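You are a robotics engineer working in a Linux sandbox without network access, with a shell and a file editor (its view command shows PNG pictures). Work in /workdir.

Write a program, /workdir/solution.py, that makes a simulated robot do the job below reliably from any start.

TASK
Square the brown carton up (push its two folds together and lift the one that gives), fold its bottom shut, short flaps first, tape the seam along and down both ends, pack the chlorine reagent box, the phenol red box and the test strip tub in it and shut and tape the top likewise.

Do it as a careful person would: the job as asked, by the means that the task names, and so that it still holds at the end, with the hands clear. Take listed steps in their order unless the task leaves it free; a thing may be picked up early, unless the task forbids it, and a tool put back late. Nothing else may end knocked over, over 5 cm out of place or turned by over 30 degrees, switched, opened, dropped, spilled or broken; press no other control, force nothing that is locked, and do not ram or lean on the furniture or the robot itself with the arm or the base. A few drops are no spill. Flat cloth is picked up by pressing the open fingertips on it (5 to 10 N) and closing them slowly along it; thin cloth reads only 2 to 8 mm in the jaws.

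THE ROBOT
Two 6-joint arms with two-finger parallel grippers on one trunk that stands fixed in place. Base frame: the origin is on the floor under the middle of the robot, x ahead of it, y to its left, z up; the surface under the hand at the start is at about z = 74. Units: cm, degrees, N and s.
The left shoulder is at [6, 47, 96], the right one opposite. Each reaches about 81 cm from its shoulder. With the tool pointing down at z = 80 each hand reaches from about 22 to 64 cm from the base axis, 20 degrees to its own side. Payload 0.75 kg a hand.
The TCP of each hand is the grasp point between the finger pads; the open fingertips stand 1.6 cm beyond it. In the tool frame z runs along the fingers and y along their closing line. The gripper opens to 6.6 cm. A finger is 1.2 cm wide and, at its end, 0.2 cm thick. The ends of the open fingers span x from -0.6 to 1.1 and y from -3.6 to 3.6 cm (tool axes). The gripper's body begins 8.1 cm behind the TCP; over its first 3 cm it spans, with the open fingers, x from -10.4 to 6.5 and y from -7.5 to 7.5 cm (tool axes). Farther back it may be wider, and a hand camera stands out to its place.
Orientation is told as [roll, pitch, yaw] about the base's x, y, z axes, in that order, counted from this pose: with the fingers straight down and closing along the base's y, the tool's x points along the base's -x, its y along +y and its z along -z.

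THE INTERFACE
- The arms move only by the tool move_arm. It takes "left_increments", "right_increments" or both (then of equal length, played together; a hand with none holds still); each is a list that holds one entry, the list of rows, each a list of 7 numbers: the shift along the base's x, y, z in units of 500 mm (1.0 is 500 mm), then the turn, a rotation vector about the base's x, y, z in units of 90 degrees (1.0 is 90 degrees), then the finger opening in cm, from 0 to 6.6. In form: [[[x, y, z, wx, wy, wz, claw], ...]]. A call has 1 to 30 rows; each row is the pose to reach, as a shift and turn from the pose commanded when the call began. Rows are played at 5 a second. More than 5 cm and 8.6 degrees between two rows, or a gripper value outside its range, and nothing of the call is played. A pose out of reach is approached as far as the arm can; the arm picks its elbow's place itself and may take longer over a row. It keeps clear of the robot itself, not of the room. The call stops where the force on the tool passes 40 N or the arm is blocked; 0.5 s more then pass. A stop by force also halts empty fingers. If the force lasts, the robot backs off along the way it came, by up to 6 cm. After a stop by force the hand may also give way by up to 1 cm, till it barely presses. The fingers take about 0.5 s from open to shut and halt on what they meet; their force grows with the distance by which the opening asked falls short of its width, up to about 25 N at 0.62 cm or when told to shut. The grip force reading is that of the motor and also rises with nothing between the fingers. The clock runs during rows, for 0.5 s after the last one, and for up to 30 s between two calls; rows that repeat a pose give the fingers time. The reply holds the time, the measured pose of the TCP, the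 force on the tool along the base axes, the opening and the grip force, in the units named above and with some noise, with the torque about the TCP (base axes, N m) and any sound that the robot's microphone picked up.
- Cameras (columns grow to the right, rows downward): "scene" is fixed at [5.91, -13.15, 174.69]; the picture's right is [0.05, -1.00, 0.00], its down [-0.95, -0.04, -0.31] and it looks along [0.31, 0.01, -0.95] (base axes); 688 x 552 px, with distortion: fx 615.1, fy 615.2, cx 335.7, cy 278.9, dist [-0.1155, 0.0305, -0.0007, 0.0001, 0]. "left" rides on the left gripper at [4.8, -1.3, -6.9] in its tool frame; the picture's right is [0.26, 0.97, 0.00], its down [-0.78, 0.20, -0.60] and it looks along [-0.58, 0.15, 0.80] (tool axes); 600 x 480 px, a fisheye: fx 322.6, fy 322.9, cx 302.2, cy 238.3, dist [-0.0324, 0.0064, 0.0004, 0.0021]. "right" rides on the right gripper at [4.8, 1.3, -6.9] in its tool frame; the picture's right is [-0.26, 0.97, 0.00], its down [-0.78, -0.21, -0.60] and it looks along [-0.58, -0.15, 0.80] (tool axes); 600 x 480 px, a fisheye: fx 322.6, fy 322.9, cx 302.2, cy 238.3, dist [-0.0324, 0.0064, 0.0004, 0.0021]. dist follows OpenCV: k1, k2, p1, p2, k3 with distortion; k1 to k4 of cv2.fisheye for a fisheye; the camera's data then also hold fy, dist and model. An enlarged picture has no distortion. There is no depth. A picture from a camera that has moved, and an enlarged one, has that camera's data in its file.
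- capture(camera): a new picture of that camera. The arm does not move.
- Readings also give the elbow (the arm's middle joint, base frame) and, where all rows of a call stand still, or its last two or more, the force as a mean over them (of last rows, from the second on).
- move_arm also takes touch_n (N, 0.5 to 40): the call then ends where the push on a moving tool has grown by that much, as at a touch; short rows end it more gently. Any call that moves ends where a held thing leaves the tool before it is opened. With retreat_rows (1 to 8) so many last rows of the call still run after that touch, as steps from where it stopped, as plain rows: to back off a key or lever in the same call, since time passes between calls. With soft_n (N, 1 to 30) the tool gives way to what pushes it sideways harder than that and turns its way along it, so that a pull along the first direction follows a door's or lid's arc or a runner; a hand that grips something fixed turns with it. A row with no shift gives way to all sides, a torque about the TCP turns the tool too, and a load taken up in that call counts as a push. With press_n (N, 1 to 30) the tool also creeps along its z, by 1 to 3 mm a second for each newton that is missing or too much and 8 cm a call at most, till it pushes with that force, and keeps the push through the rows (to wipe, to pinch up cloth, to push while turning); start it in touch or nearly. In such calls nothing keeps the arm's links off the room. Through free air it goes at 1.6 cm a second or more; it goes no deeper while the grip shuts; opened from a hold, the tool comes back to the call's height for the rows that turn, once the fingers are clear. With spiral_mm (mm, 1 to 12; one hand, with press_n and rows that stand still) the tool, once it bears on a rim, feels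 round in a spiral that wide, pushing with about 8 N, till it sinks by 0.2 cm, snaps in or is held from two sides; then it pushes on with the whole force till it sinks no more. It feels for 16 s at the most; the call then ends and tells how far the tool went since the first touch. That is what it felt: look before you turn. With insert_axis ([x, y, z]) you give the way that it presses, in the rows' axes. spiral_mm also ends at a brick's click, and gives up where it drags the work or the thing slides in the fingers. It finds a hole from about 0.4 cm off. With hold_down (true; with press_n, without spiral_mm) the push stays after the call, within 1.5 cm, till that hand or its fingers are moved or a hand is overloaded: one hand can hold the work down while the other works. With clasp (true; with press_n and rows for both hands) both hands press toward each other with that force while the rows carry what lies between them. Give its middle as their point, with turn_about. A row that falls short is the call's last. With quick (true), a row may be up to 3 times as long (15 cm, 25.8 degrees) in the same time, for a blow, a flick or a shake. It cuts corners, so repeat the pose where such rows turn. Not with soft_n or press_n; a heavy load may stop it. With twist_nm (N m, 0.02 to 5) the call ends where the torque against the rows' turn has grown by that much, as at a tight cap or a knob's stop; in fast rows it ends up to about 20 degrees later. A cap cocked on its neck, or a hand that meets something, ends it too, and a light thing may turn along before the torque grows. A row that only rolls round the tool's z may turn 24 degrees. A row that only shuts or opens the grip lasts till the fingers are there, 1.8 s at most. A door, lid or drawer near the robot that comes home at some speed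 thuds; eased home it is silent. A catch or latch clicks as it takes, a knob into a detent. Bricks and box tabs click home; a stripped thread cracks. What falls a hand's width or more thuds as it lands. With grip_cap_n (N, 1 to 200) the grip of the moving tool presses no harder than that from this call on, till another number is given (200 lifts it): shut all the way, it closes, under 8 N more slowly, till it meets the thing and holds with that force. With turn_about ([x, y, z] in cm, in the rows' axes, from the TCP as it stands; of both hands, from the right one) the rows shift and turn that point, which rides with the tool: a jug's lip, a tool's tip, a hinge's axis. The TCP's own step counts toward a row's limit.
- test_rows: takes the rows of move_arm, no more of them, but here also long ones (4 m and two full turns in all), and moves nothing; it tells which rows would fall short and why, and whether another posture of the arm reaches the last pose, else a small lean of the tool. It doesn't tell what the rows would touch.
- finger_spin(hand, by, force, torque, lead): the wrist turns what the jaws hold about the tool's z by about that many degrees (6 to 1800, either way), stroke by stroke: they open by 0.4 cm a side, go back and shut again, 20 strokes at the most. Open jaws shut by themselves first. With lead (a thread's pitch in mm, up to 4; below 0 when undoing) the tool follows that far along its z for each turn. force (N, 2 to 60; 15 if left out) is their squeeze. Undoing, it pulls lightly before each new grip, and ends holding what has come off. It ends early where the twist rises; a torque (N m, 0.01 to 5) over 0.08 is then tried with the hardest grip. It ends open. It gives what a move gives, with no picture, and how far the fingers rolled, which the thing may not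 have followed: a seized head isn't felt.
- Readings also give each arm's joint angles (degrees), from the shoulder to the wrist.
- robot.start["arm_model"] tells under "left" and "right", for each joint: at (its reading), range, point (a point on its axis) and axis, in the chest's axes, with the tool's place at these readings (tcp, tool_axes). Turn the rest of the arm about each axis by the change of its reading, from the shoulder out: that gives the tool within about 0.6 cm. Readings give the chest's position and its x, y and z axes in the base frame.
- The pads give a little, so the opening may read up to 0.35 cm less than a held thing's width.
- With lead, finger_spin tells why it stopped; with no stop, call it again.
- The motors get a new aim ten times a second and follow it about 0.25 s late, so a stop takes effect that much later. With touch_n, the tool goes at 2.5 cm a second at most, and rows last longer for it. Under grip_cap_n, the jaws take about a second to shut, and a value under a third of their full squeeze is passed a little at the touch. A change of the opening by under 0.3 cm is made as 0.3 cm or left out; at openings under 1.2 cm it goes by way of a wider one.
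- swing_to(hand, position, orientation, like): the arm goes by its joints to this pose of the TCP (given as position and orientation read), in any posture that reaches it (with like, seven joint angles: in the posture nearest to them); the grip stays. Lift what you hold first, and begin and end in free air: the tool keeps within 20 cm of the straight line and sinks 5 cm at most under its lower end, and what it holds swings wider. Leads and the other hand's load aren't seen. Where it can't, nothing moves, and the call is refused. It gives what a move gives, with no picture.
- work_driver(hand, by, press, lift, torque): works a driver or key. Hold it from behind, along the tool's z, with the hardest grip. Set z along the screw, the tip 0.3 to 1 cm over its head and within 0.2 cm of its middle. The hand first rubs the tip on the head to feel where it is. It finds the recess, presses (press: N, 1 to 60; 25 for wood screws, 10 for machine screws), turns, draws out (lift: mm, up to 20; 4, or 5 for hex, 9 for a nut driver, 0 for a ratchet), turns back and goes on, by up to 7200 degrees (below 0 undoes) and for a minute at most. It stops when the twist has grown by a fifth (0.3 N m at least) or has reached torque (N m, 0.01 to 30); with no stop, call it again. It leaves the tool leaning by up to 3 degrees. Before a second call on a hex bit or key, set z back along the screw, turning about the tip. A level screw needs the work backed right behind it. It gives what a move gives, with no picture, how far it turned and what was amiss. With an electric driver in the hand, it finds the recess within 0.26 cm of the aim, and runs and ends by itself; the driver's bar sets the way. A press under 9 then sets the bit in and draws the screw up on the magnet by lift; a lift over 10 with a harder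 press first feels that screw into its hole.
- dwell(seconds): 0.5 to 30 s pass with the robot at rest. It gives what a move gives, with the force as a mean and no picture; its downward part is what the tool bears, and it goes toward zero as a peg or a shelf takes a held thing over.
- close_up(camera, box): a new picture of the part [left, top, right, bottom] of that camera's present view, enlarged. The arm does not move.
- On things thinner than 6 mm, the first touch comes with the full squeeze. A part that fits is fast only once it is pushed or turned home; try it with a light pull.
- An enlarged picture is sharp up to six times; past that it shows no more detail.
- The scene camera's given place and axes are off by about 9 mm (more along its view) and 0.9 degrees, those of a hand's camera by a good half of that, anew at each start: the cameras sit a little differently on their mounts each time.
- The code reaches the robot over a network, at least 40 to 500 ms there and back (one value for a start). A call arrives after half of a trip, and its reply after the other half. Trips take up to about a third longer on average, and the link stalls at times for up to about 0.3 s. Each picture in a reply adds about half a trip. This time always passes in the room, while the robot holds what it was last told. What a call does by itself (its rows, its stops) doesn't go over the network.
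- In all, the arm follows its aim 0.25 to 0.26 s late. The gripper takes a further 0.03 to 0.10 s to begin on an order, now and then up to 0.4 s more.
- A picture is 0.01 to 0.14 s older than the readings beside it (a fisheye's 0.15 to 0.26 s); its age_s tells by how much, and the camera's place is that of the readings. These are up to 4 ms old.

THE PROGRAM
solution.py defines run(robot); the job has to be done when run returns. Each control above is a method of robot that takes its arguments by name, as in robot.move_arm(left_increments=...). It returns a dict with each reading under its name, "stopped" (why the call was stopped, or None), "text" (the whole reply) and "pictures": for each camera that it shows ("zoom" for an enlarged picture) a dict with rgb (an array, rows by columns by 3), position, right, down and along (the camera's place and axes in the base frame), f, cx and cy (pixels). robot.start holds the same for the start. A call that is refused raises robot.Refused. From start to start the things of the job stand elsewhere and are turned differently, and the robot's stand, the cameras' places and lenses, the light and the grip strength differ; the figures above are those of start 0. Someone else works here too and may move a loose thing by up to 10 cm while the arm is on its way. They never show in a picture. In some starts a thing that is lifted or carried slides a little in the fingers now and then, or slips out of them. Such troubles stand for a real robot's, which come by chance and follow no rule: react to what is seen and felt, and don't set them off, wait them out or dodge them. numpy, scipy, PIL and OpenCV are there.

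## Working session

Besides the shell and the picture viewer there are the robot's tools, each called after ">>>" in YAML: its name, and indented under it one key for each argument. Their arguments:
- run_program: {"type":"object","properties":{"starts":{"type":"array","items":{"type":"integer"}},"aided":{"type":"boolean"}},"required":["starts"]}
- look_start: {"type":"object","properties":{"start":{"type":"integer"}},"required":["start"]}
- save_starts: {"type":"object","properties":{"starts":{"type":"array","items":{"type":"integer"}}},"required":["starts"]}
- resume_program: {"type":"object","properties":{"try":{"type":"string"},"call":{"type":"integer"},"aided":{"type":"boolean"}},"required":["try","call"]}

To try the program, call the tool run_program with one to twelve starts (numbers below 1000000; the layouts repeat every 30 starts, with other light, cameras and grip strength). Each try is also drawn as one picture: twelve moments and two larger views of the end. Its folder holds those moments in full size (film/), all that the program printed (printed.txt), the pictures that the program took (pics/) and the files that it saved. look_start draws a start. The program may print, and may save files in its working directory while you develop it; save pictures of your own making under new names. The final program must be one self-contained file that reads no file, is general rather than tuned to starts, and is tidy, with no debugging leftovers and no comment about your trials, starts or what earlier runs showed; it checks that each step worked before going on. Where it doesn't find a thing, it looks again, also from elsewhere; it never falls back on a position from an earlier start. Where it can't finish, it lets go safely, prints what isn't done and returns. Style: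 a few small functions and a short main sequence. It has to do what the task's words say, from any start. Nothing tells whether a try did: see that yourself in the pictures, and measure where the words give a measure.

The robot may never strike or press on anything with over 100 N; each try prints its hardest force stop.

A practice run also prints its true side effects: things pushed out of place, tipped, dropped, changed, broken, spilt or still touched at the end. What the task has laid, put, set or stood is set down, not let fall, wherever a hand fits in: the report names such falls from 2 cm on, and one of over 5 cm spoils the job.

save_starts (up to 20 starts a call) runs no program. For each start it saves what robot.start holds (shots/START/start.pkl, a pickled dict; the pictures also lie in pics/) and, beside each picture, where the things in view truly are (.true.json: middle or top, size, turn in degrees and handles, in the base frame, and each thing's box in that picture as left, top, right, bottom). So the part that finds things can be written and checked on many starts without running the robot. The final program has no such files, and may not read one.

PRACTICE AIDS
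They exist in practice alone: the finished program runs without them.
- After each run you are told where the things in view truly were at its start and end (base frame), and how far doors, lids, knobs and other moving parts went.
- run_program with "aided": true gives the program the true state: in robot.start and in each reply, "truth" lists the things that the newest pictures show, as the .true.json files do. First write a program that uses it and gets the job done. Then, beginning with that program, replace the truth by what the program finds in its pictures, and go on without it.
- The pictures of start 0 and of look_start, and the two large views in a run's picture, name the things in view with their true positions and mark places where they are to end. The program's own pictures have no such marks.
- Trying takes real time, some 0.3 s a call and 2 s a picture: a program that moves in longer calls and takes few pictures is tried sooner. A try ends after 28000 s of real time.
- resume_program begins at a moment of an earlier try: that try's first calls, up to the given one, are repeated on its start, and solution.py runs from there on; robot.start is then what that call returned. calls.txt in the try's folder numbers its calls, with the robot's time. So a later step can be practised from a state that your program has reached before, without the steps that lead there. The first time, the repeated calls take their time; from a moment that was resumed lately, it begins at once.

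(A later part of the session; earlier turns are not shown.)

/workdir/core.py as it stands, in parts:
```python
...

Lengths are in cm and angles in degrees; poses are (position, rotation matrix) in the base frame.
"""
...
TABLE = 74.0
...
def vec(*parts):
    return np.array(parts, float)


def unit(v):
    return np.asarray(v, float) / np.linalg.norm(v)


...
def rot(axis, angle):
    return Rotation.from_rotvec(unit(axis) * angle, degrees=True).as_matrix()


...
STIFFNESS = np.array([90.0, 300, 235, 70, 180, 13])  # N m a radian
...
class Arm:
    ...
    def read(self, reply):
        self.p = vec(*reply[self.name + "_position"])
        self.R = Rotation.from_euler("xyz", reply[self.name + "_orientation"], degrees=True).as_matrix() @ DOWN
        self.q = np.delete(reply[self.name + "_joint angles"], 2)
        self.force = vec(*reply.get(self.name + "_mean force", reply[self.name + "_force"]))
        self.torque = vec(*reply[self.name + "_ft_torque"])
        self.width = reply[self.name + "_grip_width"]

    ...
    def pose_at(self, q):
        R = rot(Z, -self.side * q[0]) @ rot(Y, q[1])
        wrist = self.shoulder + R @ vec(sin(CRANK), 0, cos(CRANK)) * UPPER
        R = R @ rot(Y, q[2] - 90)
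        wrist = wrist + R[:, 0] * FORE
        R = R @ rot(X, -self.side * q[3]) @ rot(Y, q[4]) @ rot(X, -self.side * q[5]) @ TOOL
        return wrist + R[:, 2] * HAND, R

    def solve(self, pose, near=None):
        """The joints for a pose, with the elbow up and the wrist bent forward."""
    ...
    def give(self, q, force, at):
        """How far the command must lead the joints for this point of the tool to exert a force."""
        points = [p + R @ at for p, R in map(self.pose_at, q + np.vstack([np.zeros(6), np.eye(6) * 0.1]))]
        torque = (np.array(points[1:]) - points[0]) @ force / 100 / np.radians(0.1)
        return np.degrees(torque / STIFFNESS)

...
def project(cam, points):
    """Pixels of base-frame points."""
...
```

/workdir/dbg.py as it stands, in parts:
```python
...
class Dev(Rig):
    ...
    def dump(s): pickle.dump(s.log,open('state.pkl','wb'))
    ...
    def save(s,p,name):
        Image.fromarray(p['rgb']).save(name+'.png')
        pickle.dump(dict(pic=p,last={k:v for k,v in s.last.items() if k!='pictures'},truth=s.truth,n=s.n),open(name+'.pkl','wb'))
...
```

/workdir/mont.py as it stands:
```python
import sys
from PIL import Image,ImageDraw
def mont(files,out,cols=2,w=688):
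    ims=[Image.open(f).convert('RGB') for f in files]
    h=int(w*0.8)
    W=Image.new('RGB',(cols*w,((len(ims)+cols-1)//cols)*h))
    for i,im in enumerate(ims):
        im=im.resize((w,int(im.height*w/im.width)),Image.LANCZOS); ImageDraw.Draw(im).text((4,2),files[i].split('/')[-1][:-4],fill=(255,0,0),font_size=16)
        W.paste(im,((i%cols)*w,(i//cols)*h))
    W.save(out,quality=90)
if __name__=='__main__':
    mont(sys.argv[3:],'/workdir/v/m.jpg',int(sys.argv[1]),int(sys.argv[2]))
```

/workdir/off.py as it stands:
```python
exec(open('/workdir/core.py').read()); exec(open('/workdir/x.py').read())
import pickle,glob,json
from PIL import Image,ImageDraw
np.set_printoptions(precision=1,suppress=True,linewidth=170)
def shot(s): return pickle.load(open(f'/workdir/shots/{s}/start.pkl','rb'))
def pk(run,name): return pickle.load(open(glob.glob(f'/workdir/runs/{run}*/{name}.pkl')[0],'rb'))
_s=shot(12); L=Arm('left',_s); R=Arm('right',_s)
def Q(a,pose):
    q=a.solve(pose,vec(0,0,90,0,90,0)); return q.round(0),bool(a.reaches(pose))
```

>>> run_program:
  starts: [12,3,14,22]
  aided: true

```text
start 12: the program ran to its end; ended at 244 s after 79 calls; force stops 0; side effects: none; picture: runs/064_start12/film.png
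truly, at the start (base frame, cm): brown carton middle [36.0, -4.1, 74.2], turned -78.0 degrees; chlorine reagent box middle [42.6, 20.5, 75.7], turned -34.0 degrees; brown carton inside top [31.6, -5.0, 81.8], turned -78.0 degrees; phenol red box middle [31.6, 26.9, 75.5], turned 141.0 degrees; test strip tub middle [55.7, 16.3, 76.2], turned -112.0 degrees; brown carton left bottom flap middle [26.9, -2.5, 74.8], turned to 0.0 degrees (shut 90.0, open 0.0); brown carton left top flap middle [43.5, 1.1, 74.8], turned to 0.0 degrees (shut 90.0, open 0.0); brown carton front bottom flap middle [27.3, -6.0, 74.2], turned to 0.0 degrees (shut 90.0, open 0.0); brown carton left wall middle [35.2, -0.7, 74.8], turned to 2.0 degrees (shut 90.0, open 0.0); brown carton back bottom flap middle [30.5, -20.6, 75.1], turned to 0.0 degrees (shut 90.0, open 0.0); brown carton back wall middle [39.2, -18.7, 75.1], turned to 178.0 degrees (shut 90.0, open 0.0); brown carton front top flap middle [44.7, -2.2, 74.2], turned to 0.0 degrees (shut 90.0, open 0.0); brown carton back top flap middle [47.9, -16.8, 75.1], turned to 0.0 degrees (shut 90.0, open 0.0)
truly, at the end (base frame, cm): brown carton middle [36.0, -4.1, 74.2], turned -78.0 degrees; chlorine reagent box middle [42.6, 20.5, 75.7], turned -34.0 degrees; brown carton inside top [31.6, -5.0, 81.8], turned -78.0 degrees; phenol red box middle [31.6, 26.9, 75.5], turned 141.0 degrees; test strip tub middle [55.7, 16.3, 76.2], turned -112.0 degrees; blue tape gun middle [39.7, -50.7, 76.9], turned 2.0 degrees; brown carton right bottom flap middle [31.6, -24.0, 74.4], turned to -0.0 degrees (shut 90.0, open 0.0); brown carton back bottom flap middle [30.5, -20.6, 75.1], turned to 0.0 degrees (shut 90.0, open 0.0)
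truly, parts that move: brown carton left bottom flap turns from 90 (shut) to 0 (open) degrees: 0 at the start, 0 to 0 on the way, 0 at the end; brown carton left top flap turns from 90 (shut) to 0 (open) degrees: 0 at the start, 0 to 0 on the way, 0 at the end; brown carton front bottom flap turns from 90 (shut) to 0 (open) degrees: 0 at the start, 0 to 0 on the way, 0 at the end; brown carton left wall turns from 90 (shut) to 0 (open) degrees: 2 at the start, 2 to 2 on the way, 2 at the end; brown carton back bottom flap turns from 90 (shut) to 0 (open) degrees: 0 at the start, 0 to 0 on the way, 0 at the end; brown carton back wall turns from 90 (shut) to 0 (open) degrees: 178 at the start, 178 to 178 on the way, 178 at the end; brown carton front top flap turns from 90 (shut) to 0 (open) degrees: 0 at the start, 0 to 0 on the way, 0 at the end; brown carton back top flap turns from 90 (shut) to 0 (open) degrees: 0 at the start, 0 to 0 on the way, 0 at the end

start 3: the program ran to its end; ended at 273 s after 87 calls; force stops 0; side effects: none; picture: runs/064_start3/film.png
truly, at the start (base frame, cm): brown carton middle [38.4, -6.9, 74.2], turned -66.0 degrees; chlorine reagent box middle [35.1, 29.0, 75.7], turned 155.0 degrees; brown carton inside top [34.3, -8.7, 81.8], turned -66.0 degrees; phenol red box middle [52.6, 25.3, 75.5], turned -70.0 degrees; test strip tub middle [45.9, 14.7, 76.2], turned -118.0 degrees; brown carton left wall middle [36.9, -3.7, 74.8], turned to 2.0 degrees (shut 90.0, open 0.0); brown carton left bottom flap middle [29.2, -7.1, 74.8], turned to 0.0 degrees (shut 90.0, open 0.0); brown carton front bottom flap middle [30.2, -10.5, 74.2], turned to 0.0 degrees (shut 90.0, open 0.0); brown carton left top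 flap middle [44.7, -0.3, 74.8], turned to 0.0 degrees (shut 90.0, open 0.0); brown carton front top flap middle [46.5, -3.3, 74.2], turned to 0.0 degrees (shut 90.0, open 0.0); brown carton back wall middle [44.4, -20.6, 75.1], turned to 178.0 degrees (shut 90.0, open 0.0); brown carton back bottom flap middle [36.3, -24.2, 75.1], turned to 0.0 degrees (shut 90.0, open 0.0); brown carton back top flap middle [52.5, -17.0, 75.1], turned to 0.0 degrees (shut 90.0, open 0.0)
truly, at the end (base frame, cm): chlorine reagent box middle [35.1, 29.0, 75.7], turned 155.0 degrees; brown carton inside top [34.3, -8.7, 81.8], turned -66.0 degrees; phenol red box middle [52.6, 25.3, 75.5], turned -70.0 degrees; test strip tub middle [45.9, 14.7, 76.2], turned -118.0 degrees; blue tape gun middle [51.2, -43.9, 76.9], turned -10.0 degrees; brown carton back bottom flap middle [36.3, -24.2, 75.1], turned to 0.0 degrees (shut 90.0, open 0.0)
truly, parts that move: brown carton left wall turns from 90 (shut) to 0 (open) degrees: 2 at the start, 2 to 2 on the way, 2 at the end; brown carton left bottom flap turns from 90 (shut) to 0 (open) degrees: 0 at the start, 0 to 0 on the way, 0 at the end; brown carton front bottom flap turns from 90 (shut) to 0 (open) degrees: 0 at the start, 0 to 0 on the way, 0 at the end; brown carton left top flap turns from 90 (shut) to 0 (open) degrees: 0 at the start, 0 to 0 on the way, 0 at the end; brown carton front top flap turns from 90 (shut) to 0 (open) degrees: 0 at the start, 0 to 0 on the way, 0 at the end; brown carton back wall turns from 90 (shut) to 0 (open) degrees: 178 at the start, 178 to 178 on the way, 178 at the end; brown carton back bottom flap turns from 90 (shut) to 0 (open) degrees: 0 at the start, 0 to 0 on the way, 0 at the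 end; brown carton back top flap turns from 90 (shut) to 0 (open) degrees: 0 at the start, 0 to 0 on the way, 0 at the end

start 14: the program crashed; ended at 0 s after 1 calls; force stops 0; side effects: none; picture: runs/064_start14/film.png
truly, at the start (base frame, cm): chlorine reagent box middle [32.5, 12.6, 75.7], turned -179.0 degrees; brown carton inside top [39.2, -5.5, 81.8], turned -107.0 degrees; phenol red box middle [39.8, 25.5, 75.5], turned -44.0 degrees; test strip tub middle [57.7, 12.3, 76.2], turned -83.0 degrees; brown carton back bottom flap middle [30.6, -18.5, 75.1], turned to 0.0 degrees (shut 90.0, open 0.0); brown carton front bottom flap middle [35.0, -4.2, 74.2], turned to 0.0 degrees (shut 90.0, open 0.0); brown carton back wall middle [39.0, -21.2, 75.1], turned to 178.0 degrees (shut 90.0, open 0.0); brown carton left bottom flap middle [36.4, -1.0, 74.8], turned to 0.0 degrees (shut 90.0, open 0.0); brown carton left wall middle [44.5, -3.5, 74.8], turned to 2.0 degrees (shut 90.0, open 0.0); brown carton back top flap middle [47.5, -23.8, 75.1], turned to 0.0 degrees (shut 90.0, open 0.0); brown carton front top flap middle [52.0, -9.5, 74.2], turned to 0.0 degrees (shut 90.0, open 0.0); brown carton left top flap middle [52.6, -6.0, 74.8], turned to 0.0 degrees (shut 90.0, open 0.0)
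truly, at the end (base frame, cm): chlorine reagent box middle [32.5, 12.6, 75.7], turned -179.0 degrees; brown carton inside top [39.2, -5.5, 81.8], turned -107.0 degrees; phenol red box middle [39.8, 25.5, 75.5], turned -44.0 degrees; test strip tub middle [57.7, 12.3, 76.2], turned -83.0 degrees; brown carton back bottom flap middle [30.6, -18.5, 75.1], turned to 0.0 degrees (shut 90.0, open 0.0); brown carton front bottom flap middle [35.0, -4.2, 74.2], turned to 0.0 degrees (shut 90.0, open 0.0); brown carton back wall middle [39.0, -21.2, 75.1], turned to 178.0 degrees (shut 90.0, open 0.0); brown carton left bottom flap middle [36.4, -1.0, 74.8], turned to 0.0 degrees (shut 90.0, open 0.0); brown carton left wall middle [44.5, -3.5, 74.8], turned to 2.0 degrees (shut 90.0, open 0.0); brown carton back top flap middle [47.5, -23.8, 75.1], turned to 0.0 degrees (shut 90.0, open 0.0); brown carton front top flap middle [52.0, -9.5, 74.2], turned to 0.0 degrees (shut 90.0, open 0.0); brown carton left top flap middle [52.6, -6.0, 74.8], turned to 0.0 degrees (shut 90.0, open 0.0)
truly, parts that move: brown carton back bottom flap turns from 90 (shut) to 0 (open) degrees: 0 at the start, 0 to 0 on the way, 0 at the end; brown carton front bottom flap turns from 90 (shut) to 0 (open) degrees: 0 at the start, 0 to 0 on the way, 0 at the end; brown carton back wall turns from 90 (shut) to 0 (open) degrees: 178 at the start, 178 to 178 on the way, 178 at the end; brown carton left bottom flap turns from 90 (shut) to 0 (open) degrees: 0 at the start, 0 to 0 on the way, 0 at the end; brown carton left wall turns from 90 (shut) to 0 (open) degrees: 2 at the start, 2 to 2 on the way, 2 at the end; brown carton back top flap turns from 90 (shut) to 0 (open) degrees: 0 at the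 start, 0 to 0 on the way, 0 at the end; brown carton front top flap turns from 90 (shut) to 0 (open) degrees: 0 at the start, 0 to 0 on the way, 0 at the end; brown carton left top flap turns from 90 (shut) to 0 (open) degrees: 0 at the start, 0 to 0 on the way, 0 at the end
Traceback (most recent call last):
  File "solution.py", line 508, in run
    try: main(b,b.left,b.right)
         ~~~~^^^^^^^^^^^^^^^^^^
  File "solution.py", line 511, in main
    rng=np.random.default_rng(1); b.look('scene'); C,Rz=b.cpose(); F=C-Rz[:,1]*7.5
                                                        ~~~~~~~^^
  File "solution.py", line 501, in cpose
    t=s.known['brown carton']; return np.array(t['centre']),rot(Z,t['yaw']+90)
      ~~~~~~~^^^^^^^^^^^^^^^^
KeyError: 'brown carton'

start 22: the program ran to its end; ended at 257 s after 80 calls; force stops 0; side effects: none; picture: runs/064_start22/film.png
truly, at the start (base frame, cm): brown carton middle [34.9, -16.2, 74.2], turned -93.0 degrees; chlorine reagent box middle [36.4, 9.6, 75.7], turned 50.0 degrees; brown carton inside top [30.4, -15.9, 81.8], turned -93.0 degrees; phenol red box middle [34.6, 22.3, 75.5], turned -176.0 degrees; test strip tub middle [56.2, 2.7, 76.2], turned -149.0 degrees; brown carton back top flap middle [43.0, -31.6, 75.1], turned to 0.0 degrees (shut 90.0, open 0.0); brown carton back wall middle [34.1, -31.1, 75.1], turned to 178.0 degrees (shut 90.0, open 0.0); brown carton front top flap middle [43.7, -16.6, 74.2], turned to 0.0 degrees (shut 90.0, open 0.0); brown carton back bottom flap middle [25.2, -30.7, 75.1], turned to 0.0 degrees (shut 90.0, open 0.0); brown carton left top flap middle [43.5, -13.1, 74.8], turned to 0.0 degrees (shut 90.0, open 0.0); brown carton left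 wall middle [35.0, -12.7, 74.8], turned to 2.0 degrees (shut 90.0, open 0.0); brown carton front bottom flap middle [26.0, -15.7, 74.2], turned to 0.0 degrees (shut 90.0, open 0.0); leaflet middle [68.5, -24.4, 87.3], turned -90.0 degrees; brown carton left bottom flap middle [26.5, -12.2, 74.8], turned to 0.0 degrees (shut 90.0, open 0.0); blue tape gun middle [41.8, -60.2, 76.9], turned -10.0 degrees
truly, at the end (base frame, cm): chlorine reagent box middle [36.4, 9.6, 75.7], turned 50.0 degrees; brown carton inside top [30.4, -15.9, 81.8], turned -93.0 degrees; phenol red box middle [34.6, 22.3, 75.5], turned -176.0 degrees; test strip tub middle [56.2, 2.7, 76.2], turned -149.0 degrees; blue tape gun middle [41.8, -60.2, 76.9], turned -10.0 degrees; brown carton right bottom flap middle [25.5, -34.2, 74.4], turned to -0.0 degrees (shut 90.0, open 0.0); brown carton back bottom flap middle [25.2, -30.7, 75.1], turned to 0.0 degrees (shut 90.0, open 0.0); brown carton back wall middle [34.1, -31.1, 75.1], turned to 178.0 degrees (shut 90.0, open 0.0); brown carton back top flap middle [43.0, -31.6, 75.1], turned to 0.0 degrees (shut 90.0, open 0.0)
truly, parts that move: brown carton back top flap turns from 90 (shut) to 0 (open) degrees: 0 at the start, 0 to 0 on the way, 0 at the end; brown carton back wall turns from 90 (shut) to 0 (open) degrees: 178 at the start, 178 to 178 on the way, 178 at the end; brown carton front top flap turns from 90 (shut) to 0 (open) degrees: 0 at the start, 0 to 0 on the way, 0 at the end; brown carton back bottom flap turns from 90 (shut) to 0 (open) degrees: 0 at the start, 0 to 0 on the way, 0 at the end; brown carton left top flap turns from 90 (shut) to 0 (open) degrees: 0 at the start, 0 to 0 on the way, 0 at the end; brown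 carton left wall turns from 90 (shut) to 0 (open) degrees: 2 at the start, 2 to 2 on the way, 2 at the end; brown carton front bottom flap turns from 90 (shut) to 0 (open) degrees: 0 at the start, 0 to 0 on the way, 0 at the end; brown carton left bottom flap turns from 90 (shut) to 0 (open) degrees: 0 at the start, 0 to 0 on the way, 0 at the end
```

```bash
cd /workdir && python3 mont.py 5 380 runs/064_start12/right0[0-9].png runs/064_start3/left0[0-4].png
```

```text
(no output)
```

View /workdir/v/m.jpg

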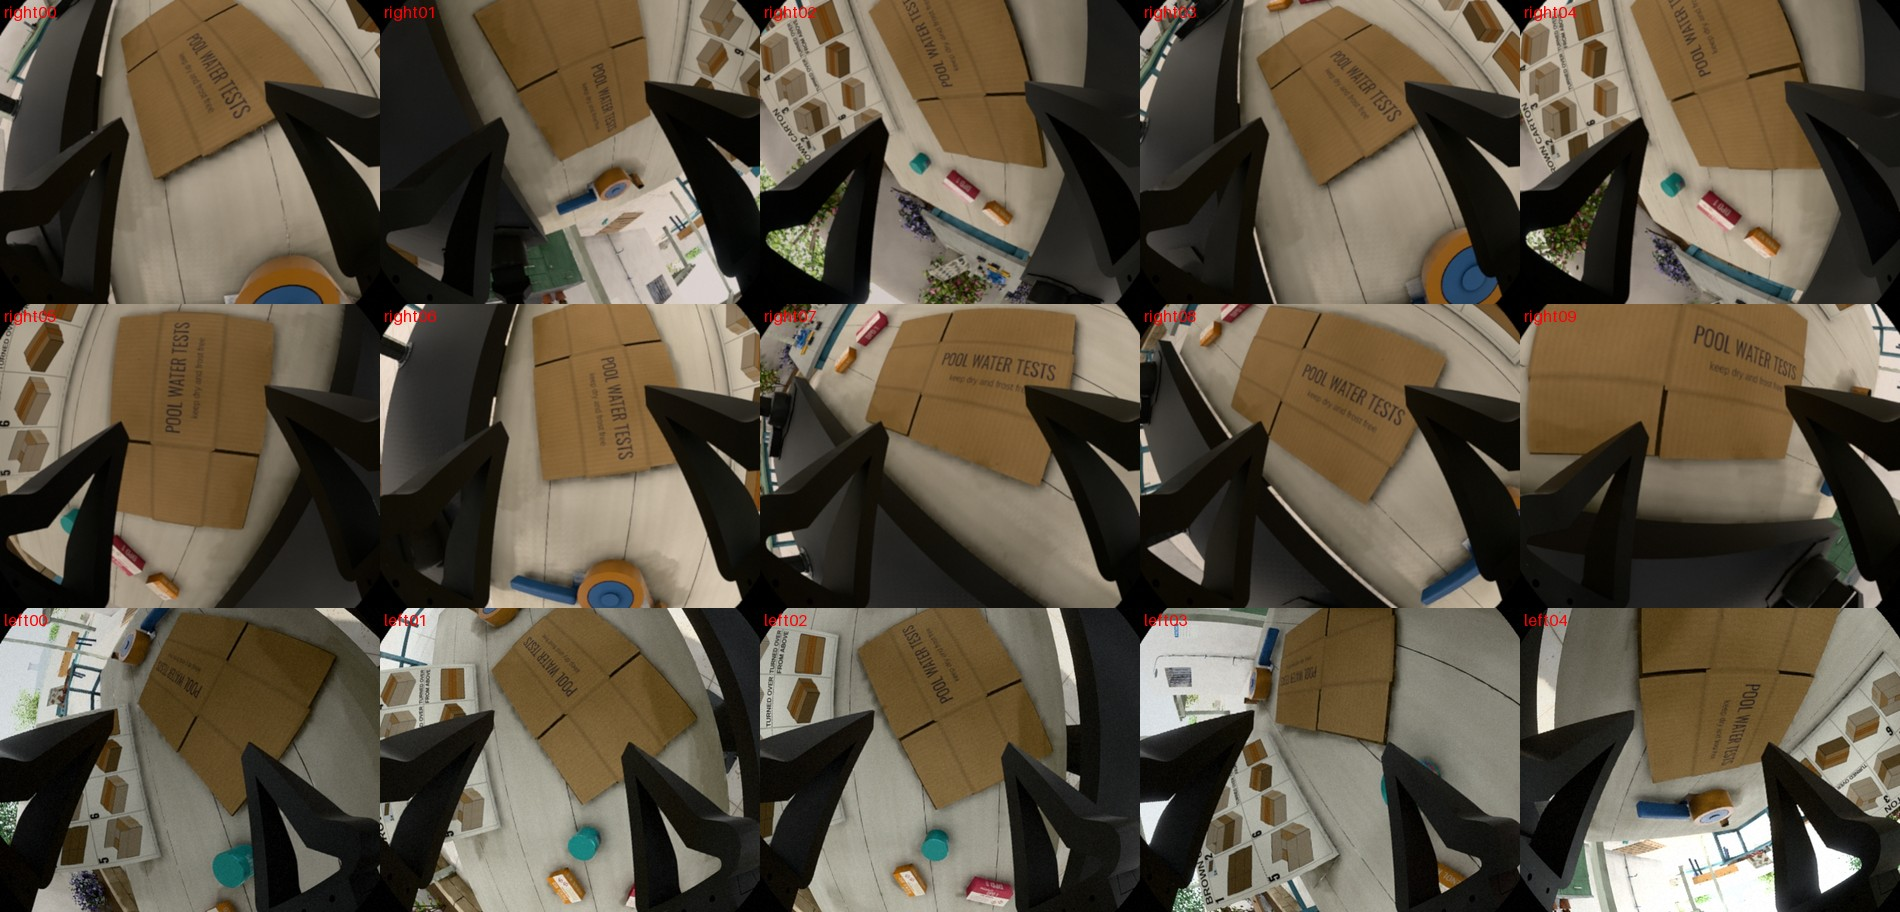

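```bash
cd /workdir && cat > see.py <<'EOF'


def inside(cam, pixels, margin=2):
    rows, columns = cam["rgb"].shape[:2]
    return ((pixels >= margin) & (pixels < vec(columns, rows) - 1 - margin)).all(-1)


def sample(image, pixels):
    """The image's values at an array of pixels (rows x columns x 2)."""
    pixels = pixels.astype(np.float32)
    return cv2.remap(image, pixels[..., 0], pixels[..., 1], cv2.INTER_LINEAR, borderMode=cv2.BORDER_CONSTANT)


def balanced(cam):
    """The picture's colours as shares of those of the bare table."""
    rgb = cv2.GaussianBlur(cam["rgb"].astype(np.float32), (0, 0), 0.8)
    x, y = np.meshgrid(np.arange(21, 58.0), np.arange(-65, 28.0))
    pixels = project(cam, np.column_stack([x.ravel(), y.ravel(), np.full(x.size, TABLE)]))
    seen = sample(rgb, pixels[None, inside(cam, pixels)])[0]
    seen = seen[seen.max(1) < 250]
    pale = seen[seen.min(1) > 0.6 * np.percentile(seen.min(1), 90)]
    return rgb / np.median(pale, axis=0)


def card_map(colours):
    """Above 0 on card, below 0 on the pale table, and not a number where it is too dark to tell."""
    r, g, b = np.moveaxis(colours, -1, 0)
    score = (r - b) / (r + b + 0.05) - 0.2
    return np.where(colours.max(-1) < 0.3, np.nan, score).astype(np.float32)


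CORNERS = np.array([[i, j, k] for i in (0, 1) for j in (0, 1) for k in (0, 1)], float)
EDGES = np.array([[i, j] for i in range(8) for j in range(i) if np.abs(CORNERS[i] - CORNERS[j]).sum() == 1])
SHARES = np.linspace(0, 1, 13)


def block(origin, a, b, c):
    """The corners of a block, from one of them and its three edges."""
    return origin + CORNERS @ np.array([a, b, c])


def edge_points(blocks):
    ends = np.asarray(blocks)[:, EDGES]
    return ends[:, :, :1] + (ends[:, :, 1:] - ends[:, :, :1]) * SHARES[:, None]


def silhouette(cam, points):
    """The blocks as a mask, and the pixels of their edge points."""
    pixels = project(cam, points.reshape(-1, 3)).reshape(*points.shape[:-1], 2)
    mask = np.zeros(cam["rgb"].shape[:2], np.uint8)
    for one in pixels:
        hull = cv2.convexHull((np.clip(one.reshape(-1, 2), -3000, 3000) * 16).astype(np.int32))
        cv2.fillConvexPoly(mask, hull, 255, shift=4)
    return mask, pixels


def match_outline(cam, score, points, reach):
    """For edge points on the silhouette: their indices, outward normals and the nearest border of the score."""
    mask, pixels = silhouette(cam, points)
    along = np.gradient(pixels, axis=2)
    along[:, :, [0, -1]] = 0
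    along, pixels = along.reshape(-1, 2), pixels.reshape(-1, 2)
    step = np.linalg.norm(along, axis=1)
    normals = along[:, ::-1] * (1, -1) / (step[:, None] + 1e-9)
    sides = sample(mask, pixels[:, None] + normals[:, None] * vec(-2, 2)[:, None]) / 255
    normals *= np.sign(sides[:, :1] - sides[:, 1:])
    index = np.flatnonzero((np.ptp(sides, axis=1) > 0.8) & (step > 1.5) & inside(cam, pixels, 4))
    if not index.size:
        return index, normals[index], pixels[index], 0
    steps = np.arange(-reach - 2, reach + 3)
    lines = pixels[index, None] + normals[index, None] * steps[:, None]
    profile = np.where(inside(cam, lines), sample(score, lines), np.nan)
    before, after = profile[:, 2:-3], profile[:, 3:-2]
    border = (before > 0) & (after <= 0) & (profile[:, :-5] > 0) & (profile[:, 5:] < 0)
    offsets = np.where(border, steps[2:-3] + before / np.where(border, before - after, 1), np.inf)
    offset = offsets[np.arange(len(index)), np.abs(offsets).argmin(1)]
    found = np.isfinite(offset)
    visible = np.isfinite(profile[:, reach:reach + 5]).all(1).sum()
    index = index[found]
    return index, normals[index], pixels[index] + normals[index] * offset[found, None], visible
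EOF
cat > an10.py <<'EOF'
exec(open('off.py').read()); exec(open('see.py').read())
def flat(C,Rz):
    B=[]
    for u0,u1,z0,z1,h in ((11.17,-11.0,74,74,5.1),(11.17,-4,74.35,74.87,4.7),(-4,-26.17,74.87,74.87,5.1),(-11,-26.17,74,74.52,4.7)):
        a=vec(0,u1-u0,z1-z0); e=unit(a); n=Z*0.35
        B.append(block(vec(-5.05,u0,z0),X*10.1,a,n))
        for s in(-1,1): B.append(block(vec(s*h,u0,z0)+e*INS,X*s*7.5,a-2*e*INS,n))
    return np.array(B)@Rz.T+C*[1,1,0]
INS=0.4
def moved(cam,v):
    c=dict(cam); Rv=Rotation.from_rotvec(v[3:],degrees=True).as_matrix(); c['position']=np.array(cam['position'])+v[:3]
    for k in('right','down','along'): c[k]=Rv@cam[k]
    return c
def pnp(cam,P):
    sc=card_map(balanced(cam)); v=np.zeros(6); F=P.reshape(-1,3)
    for reach in (40,40,25,12,6,3,3):
        i,n,t,vis=match_outline(moved(cam,v),sc,P,reach)
        f=lambda v:np.r_[((project(moved(cam,v),F[i])-t)*n).sum(1),v[:3]*(2 if reach>20 else .05),v[3:]*.05]
        r=optimize.least_squares(f,v,loss='soft_l1',f_scale=reach/6); v=r.x
    return v,r.fun[:-6],i,n,t,vis,np.sqrt(np.diag(np.linalg.inv(r.jac.T@r.jac)))
def truepose(run,s):
    k={}
    for f in glob.glob(f'runs/{run}_start{s}/*.pkl'):
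        if 'state' not in f: k.update({t['name']:t for t in pickle.load(open(f,'rb'))['truth']})
    t=k['brown carton']; return np.array(t['centre']),rot(Z,t['yaw']+90)
if __name__=='__main__':
  out={}
  for s in (12,3,22):
    C,Rz=truepose('064',s); P=edge_points(flat(C,Rz))
    for f in sorted(glob.glob(f'runs/064_start{s}/*t[01]*.pkl')):
        d=pickle.load(open(f,'rb')); cam=d['pic']; name=f.split('/')[-1][:-4]
        v,res,i,n,t,vis,sd=pnp(cam,P); a=L if 'left' in name else R; a.read(d['last'])
        out[s,name]=dict(v=v,q=a.q,p=a.p,R=a.R,cam={k:x for k,x in cam.items() if k!='rgb'},i=i,n=n,t=t,P=P.reshape(-1,3)[i],sd=sd,res=res)
        if s==12: print(name,a.q.round(0),v[:3],a.R.T@v[3:],len(i),vis,np.std(res).round(2),sd[:3].max().round(2))
  pickle.dump(out,open('v/cal.pkl','wb'))
EOF
python3 an10.py
```

```text
left00 [ 48.   7. 132. 120.  29. -32.] [ 1.6  0.1 -0.6] [ 1.7  2.6 -2. ] 127 124 0.52 0.15
left01 [54.  9. 97. 20. 39. 96.] [-1.6  0.5 -2.3] [-0.8 -2.   0.4] 185 185 0.55 0.84
left02 [ 52.  31.  57.  17.  69. 120.] [-0.5  1.  -1.4] [-2.  -1.4 -0.8] 139 139 0.49 0.53
left03 [54. 48. 46. 22. 61. 35.] [ 2.3  4.1 -1.7] [3.9 4.1 0.3] 50 52 0.44 3.39
left04 [ 20.  20. 120.  78.  60. -37.] [ 1.6 -0.  -0.7] [ 2.4  2.4 -1.4] 88 88 0.37 0.2
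left05 [ 79.  45.  55. -26.  72.  11.] [ 2.   0.9 -0.3] [ 0.2  2.2 -1.4] 76 77 0.42 0.24
left06 [ 43.   6. 126.  79.  30. -60.] [ 1.6 -0.2 -0.3] [ 2.7  1.  -1.8] 83 83 0.31 0.2
left07 [ 58.  35.  79.  27.  36. 114.] [-0.1  1.1 -1.6] [-2.2 -0.6 -0.9] 65 67 0.41 0.21
left08 [ 34.  18. 106.  66.  47.  14.] [ 1.   0.5 -1.1] [ 0.1  3.3 -1.7] 154 156 0.53 0.19
left09 [56. 26. 91. 26. 25. 56.] [ 1.5  1.  -1.2] [-2.   2.4 -1.9] 71 71 0.53 0.21
left10 [ 37.  62.  25.  36.  90. -52.] [ 0.6 -0.5 -0.6] [ 2.1  1.4 -1.1] 85 85 0.46 0.37
left11 [  85.   16.   97.  -50.   42. -171.] [3.2 0.2 0.7] [-3.  -3.7 -3.8] 131 132 0.52 0.56
left12 [  35.   32.   97.   66.   52. -117.] [ 0.8 -1.5  0.2] [ 2.  -1.8 -1.7] 78 78 0.37 0.3
left13 [32. 36. 96. 82. 51. 94.] [-0.5 -0.1 -0.3] [-3.   0.6 -1.2] 179 181 0.3 0.19
right00 [ -7.  20. 112.  58.  77.  66.] [-1.7  0.2 -1. ] [ 1.5 -1.2 -3.9] 89 91 0.54 0.3
right01 [ 75.  40.  46. -20. 101. 158.] [-0.2 -0.2 -0.5] [-1.8 -3.1 -2.8] 110 110 0.5 0.21
right02 [ 82. -10. 134. -44.  53.  18.] [ 3.3 -1.4  1.3] [-0.9 -3.1 -5.1] 77 86 0.49 1.23
right03 [-12.   3. 131.  65.  72.  59.] [-1.2  0.5 -1.2] [ 2.2 -1.  -3.7] 131 135 0.52 0.17
right04 [ 81.  13. 105. -36.  69.   8.] [0.7 0.6 0.7] [ 2.1 -0.3 -3.7] 61 65 0.34 0.77
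right05 [ 58.  19.  81. -18.  88. -58.] [ 0.4 -0.2 -0.1] [ 1.1  0.6 -2.4] 147 149 0.65 0.28
right06 [ 9. 12. 96. 44. 84. 80.] [ 0.8  0.1 -1.3] [ 3.6 -2.3 -1.4] 190 191 0.61 0.82
right07 [ 12. -19. 152.  80.  36.  98.] [-1.   1.  -0.8] [ 1.5 -1.4 -4.5] 187 188 0.5 0.14
right08 [ 12.   3. 112.  43.  56. 127.] [-1.4  0.2 -0.9] [ 0.2 -1.8 -4.3] 201 209 0.57 0.18
right09 [  72.   32.   83.  -30.   78. -138.] [-0.4  0.   0.1] [-2.1  0.6 -3.2] 68 68 0.58 0.62
right10 [ 59.  38.  57. -16.  99. -69.] [-0.4  1.  -0.3] [ 0.5  2.3 -2.2] 65 66 0.47 0.31
right11 [ 14.   6. 150. 105.  45.   1.] [-1.3 -0.1 -2.1] [ 0.   2.2 -6. ] 108 110 0.51 0.47
right12 [ 14. -40. 147.  32.  50. -64.] [1.3 0.3 1. ] [-1.5  2.1 -3.8] 154 154 0.53 0.33
right13 [ 69.   2. 108. -19.  54. 117.] [ 1.4 -0.4  0.3] [ 1.4 -1.4 -4.1] 90 92 0.58 0.44
```

```bash
cd /workdir && cat > an11.py <<'EOF'
__name__='x'; exec(open('an10.py').read())
def overlay(cam,P,pts=None,sc=2):
    im=cv2.resize(cam['rgb'],None,fx=sc,fy=sc,interpolation=cv2.INTER_CUBIC).copy()
    for e in project(cam,P.reshape(-1,3)).reshape(-1,P.shape[-2],2): cv2.polylines(im,[(((e+.5)*sc-.5)*16).clip(-9e4,9e4).astype('i4')],False,(0,255,255),1,cv2.LINE_AA,4)
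    if pts is not None:
        for p in pts: cv2.circle(im,tuple(int(x) for x in ((p+.5)*sc-.5).round()),1,(255,0,0),-1)
    return im
D=pickle.load(open('v/cal.pkl','rb')); C,Rz=truepose('064',12); P=edge_points(flat(C,Rz)); ims=[]
for n in ('right07','right08'):
    d=pickle.load(open(f'runs/064_start12/{n}.pkl','rb')); o=D[12,n]
    ims.append(overlay(moved(d['pic'],o['v']),P,o['t'])[:700,150:1150])
Image.fromarray(np.hstack(ims)).save('v/m.jpg',quality=90)
EOF
python3 an11.py
```

```text
(no output)
```

View /workdir/v/m.jpg

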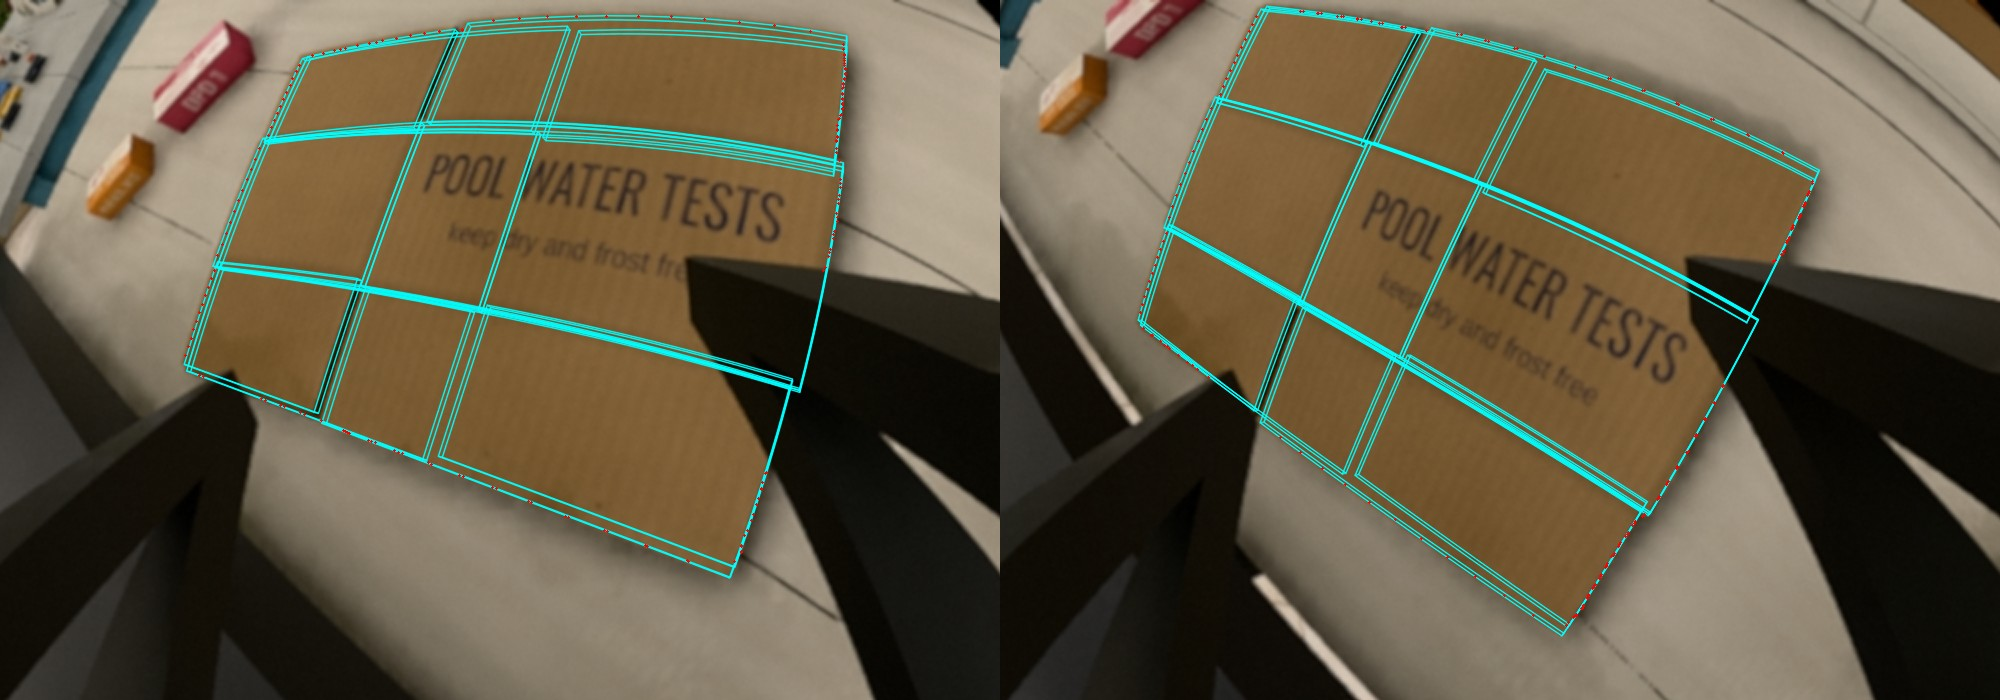

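```bash
cd /workdir && python3 - <<'EOF'
s=open('see.py').read()
old=s[s.index("def card_map"):s.index("CORNERS =")]
s=s.replace(old,'''def card_map(colours):
    """Above 0 on card, below 0 on the pale table, and not a number on the dark robot."""
    r, g, b = np.moveaxis(colours, -1, 0)
    score = (r - b) / (r + b + 0.15) - 0.17
    dark = ((colours.max(-1) < 0.33) & (score < 0)).astype(np.uint8)
    robot = cv2.dilate(cv2.erode(dark, np.ones((9, 9))), np.ones((15, 15)))
    return np.where(robot > 0, np.nan, score).astype(np.float32)


''')
open('see.py','w').write(s)
EOF
python3 an10.py >/dev/null; cat > an12.py <<'EOF'
__name__='x'; exec(open('an10.py').read())
np.set_printoptions(precision=2,suppress=True,linewidth=190)
D=pickle.load(open('v/cal.pkl','rb'))
def rv(v): return Rotation.from_rotvec(v,degrees=True).as_matrix()
def camof(a,o,dq,mount,base=np.zeros(6)):
    q=a.solve((o['p'],o['R'])); p0,R0=o['p'],o['R']; p,Q=a.pose_at(q+dq); c=dict(o['cam'])
    Q2=Q@rv(mount[3:]); B=rv(base[3:])
    c['position']=B@(p+Q@(R0.T@(np.array(c['position'])-p0)+mount[:3])-a.shoulder)+a.shoulder+base[:3]
    for k in('right','down','along'): c[k]=B@Q2@R0.T@c[k]
    return c,B@(p-a.shoulder)+a.shoulder+base[:3]-p0
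def grav(a,q):
    return a.give(q,Z,vec(0,0,-12))*STIFFNESS/57.3*100/10
for s in (12,3,22):
  for a in (L,R):
    V=[o for (ss,n),o in D.items() if ss==s and a.name in n]
    for mode in ('joint','+base'):
        def f(x,full=False):
            r=[];T=[]
            for o in V:
                c,t=camof(a,o,x[:6],x[6:12],x[12:18]*(mode!='joint')); r.append(((project(c,o['P'])-o['t'])*o['n']).sum(1)); T.append(t)
            if full: return r,np.array(T)
            return np.concatenate(r+[x[:6]*.3,x[6:9]*5,x[9:12]*5,x[12:]*2])
        x=optimize.least_squares(f,np.zeros(18),loss='soft_l1').x; r,T=f(x,True)
        print(s,a.name,mode,'dq',x[:6],'mount',x[6:12],x[12:] if mode!='joint' else '','rms',np.array([np.sqrt(np.mean(e**2)) for e in r]).mean().round(2),'tcp',np.sqrt((T**2).mean(0)))
    print('   pnp rms',np.mean([np.std(o['res']) for o in V]).round(2))
EOF
python3 an12.py
```

```text
12 left joint dq [-0.91 -0.09 -0.02  0.54  2.72  0.44] mount [-0.75  0.65  0.96 -0.22  0.13 -0.01]  rms 1.02 tcp [0.39 0.77 0.42]
12 left +base dq [ 0.14  0.23 -0.06  0.62  2.76  1.51] mount [-0.76  0.57  0.87 -0.24  0.07 -0.02] [ 1.06  0.63 -0.46 -0.42 -0.46 -0.  ] rms 0.81 tcp [0.46 0.86 0.4 ]
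   pnp rms 0.44
12 right joint dq [ 0.57 -0.36 -0.25 -2.22  1.14 -2.28] mount [-0.8  -0.34  0.67 -0.06 -0.44  0.01]  rms 1.06 tcp [0.46 0.28 0.53]
12 right +base dq [ 0.43 -0.03 -0.17 -2.21  1.22 -2.5 ] mount [-0.7  -0.36  0.32 -0.08 -0.56  0.01] [0.37 0.29 0.14 0.1  0.38 0.01] rms 0.79 tcp [0.5  0.34 0.41]
   pnp rms 0.55
3 left joint dq [-0.33 -0.15  0.23  1.67 -1.24 -0.73] mount [ 0.54  0.69  0.3   0.13 -0.38 -0.06]  rms 1.33 tcp [0.48 0.26 0.29]
3 left +base dq [-1.07 -0.03 -0.04  1.65 -1.26 -1.13] mount [ 0.31  0.46  0.55 -0.29 -0.02 -0.03] [-1.04  0.02 -0.5  -0.44 -0.14  0.02] rms 1.07 tcp [0.29 0.4  0.31]
   pnp rms 0.7
3 right joint dq [ 0.09  0.08 -0.28  1.59 -1.23  2.6 ] mount [-0.34  0.71  0.22  0.06 -0.14 -0.02]  rms 1.13 tcp [0.49 0.48 0.24]
3 right +base dq [-0.35 -0.4  -0.35  1.56 -1.27  2.01] mount [-0.28  0.67  0.61  0.18 -0.17 -0.  ] [-0.35 -0.01  0.29 -0.03  0.57 -0.01] rms 0.93 tcp [0.43 0.4  0.38]
   pnp rms 0.63
22 left joint dq [-0.83 -0.06 -0.24  0.46  2.18 -2.17] mount [-0.21  0.01  0.91  0.27  0.09 -0.01]  rms 1.53 tcp [0.65 0.55 0.42]
22 left +base dq [ 0.11  0.4  -0.32  0.5   2.15 -1.56] mount [-0.28 -0.08  1.09  0.14  0.13  0.02] [ 1.16  0.81 -0.49 -0.8  -0.15 -0.  ] rms 1.15 tcp [0.87 0.86 0.34]
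   pnp rms 0.74
22 right joint dq [-1.74 -0.51 -0.28  2.59  2.47  0.8 ] mount [ 0.01 -0.25  0.3  -0.18 -0.17 -0.  ]  rms 2.24 tcp [0.46 0.57 0.95]
22 right +base dq [-1.01 -0.76  0.83  2.52  1.73  0.82] mount [-0.27 -0.48  0.31 -0.56  0.12 -0.01] [ 0.95 -0.74  0.19  1.04  0.44 -0.02] rms 1.49 tcp [0.67 1.   0.74]
   pnp rms 0.84
```

```bash
cd /workdir && python3 - <<'EOF'
exec(open('off.py').read())
ims=[]
for s in (12,3,22,5,7,9):
    st=shot(s); row=[]
    for a in (L,R):
        a.read(st); cam=st['pictures'][a.name]; im=cv2.resize((255*(cam['rgb']/255)**.6).astype('u1')[90:290,130:480],None,fx=2.6,fy=2.6,interpolation=cv2.INTER_CUBIC)
        for sy in (-1,1):
            for x in (-0.6,0,0.6):
                u,v=project(cam,a.p+a.R@[x,3.3*sy,1.6])[0]; cv2.circle(im,(int((u-130)*2.6),int((v-90)*2.6)),3,(255,0,0) if x else (0,255,0),-1)
        row.append(im)
    ims.append(np.hstack(row))
Image.fromarray(np.vstack(ims[:3])).save('v/m.jpg',quality=90)
EOF
```

```text
(no output)
```

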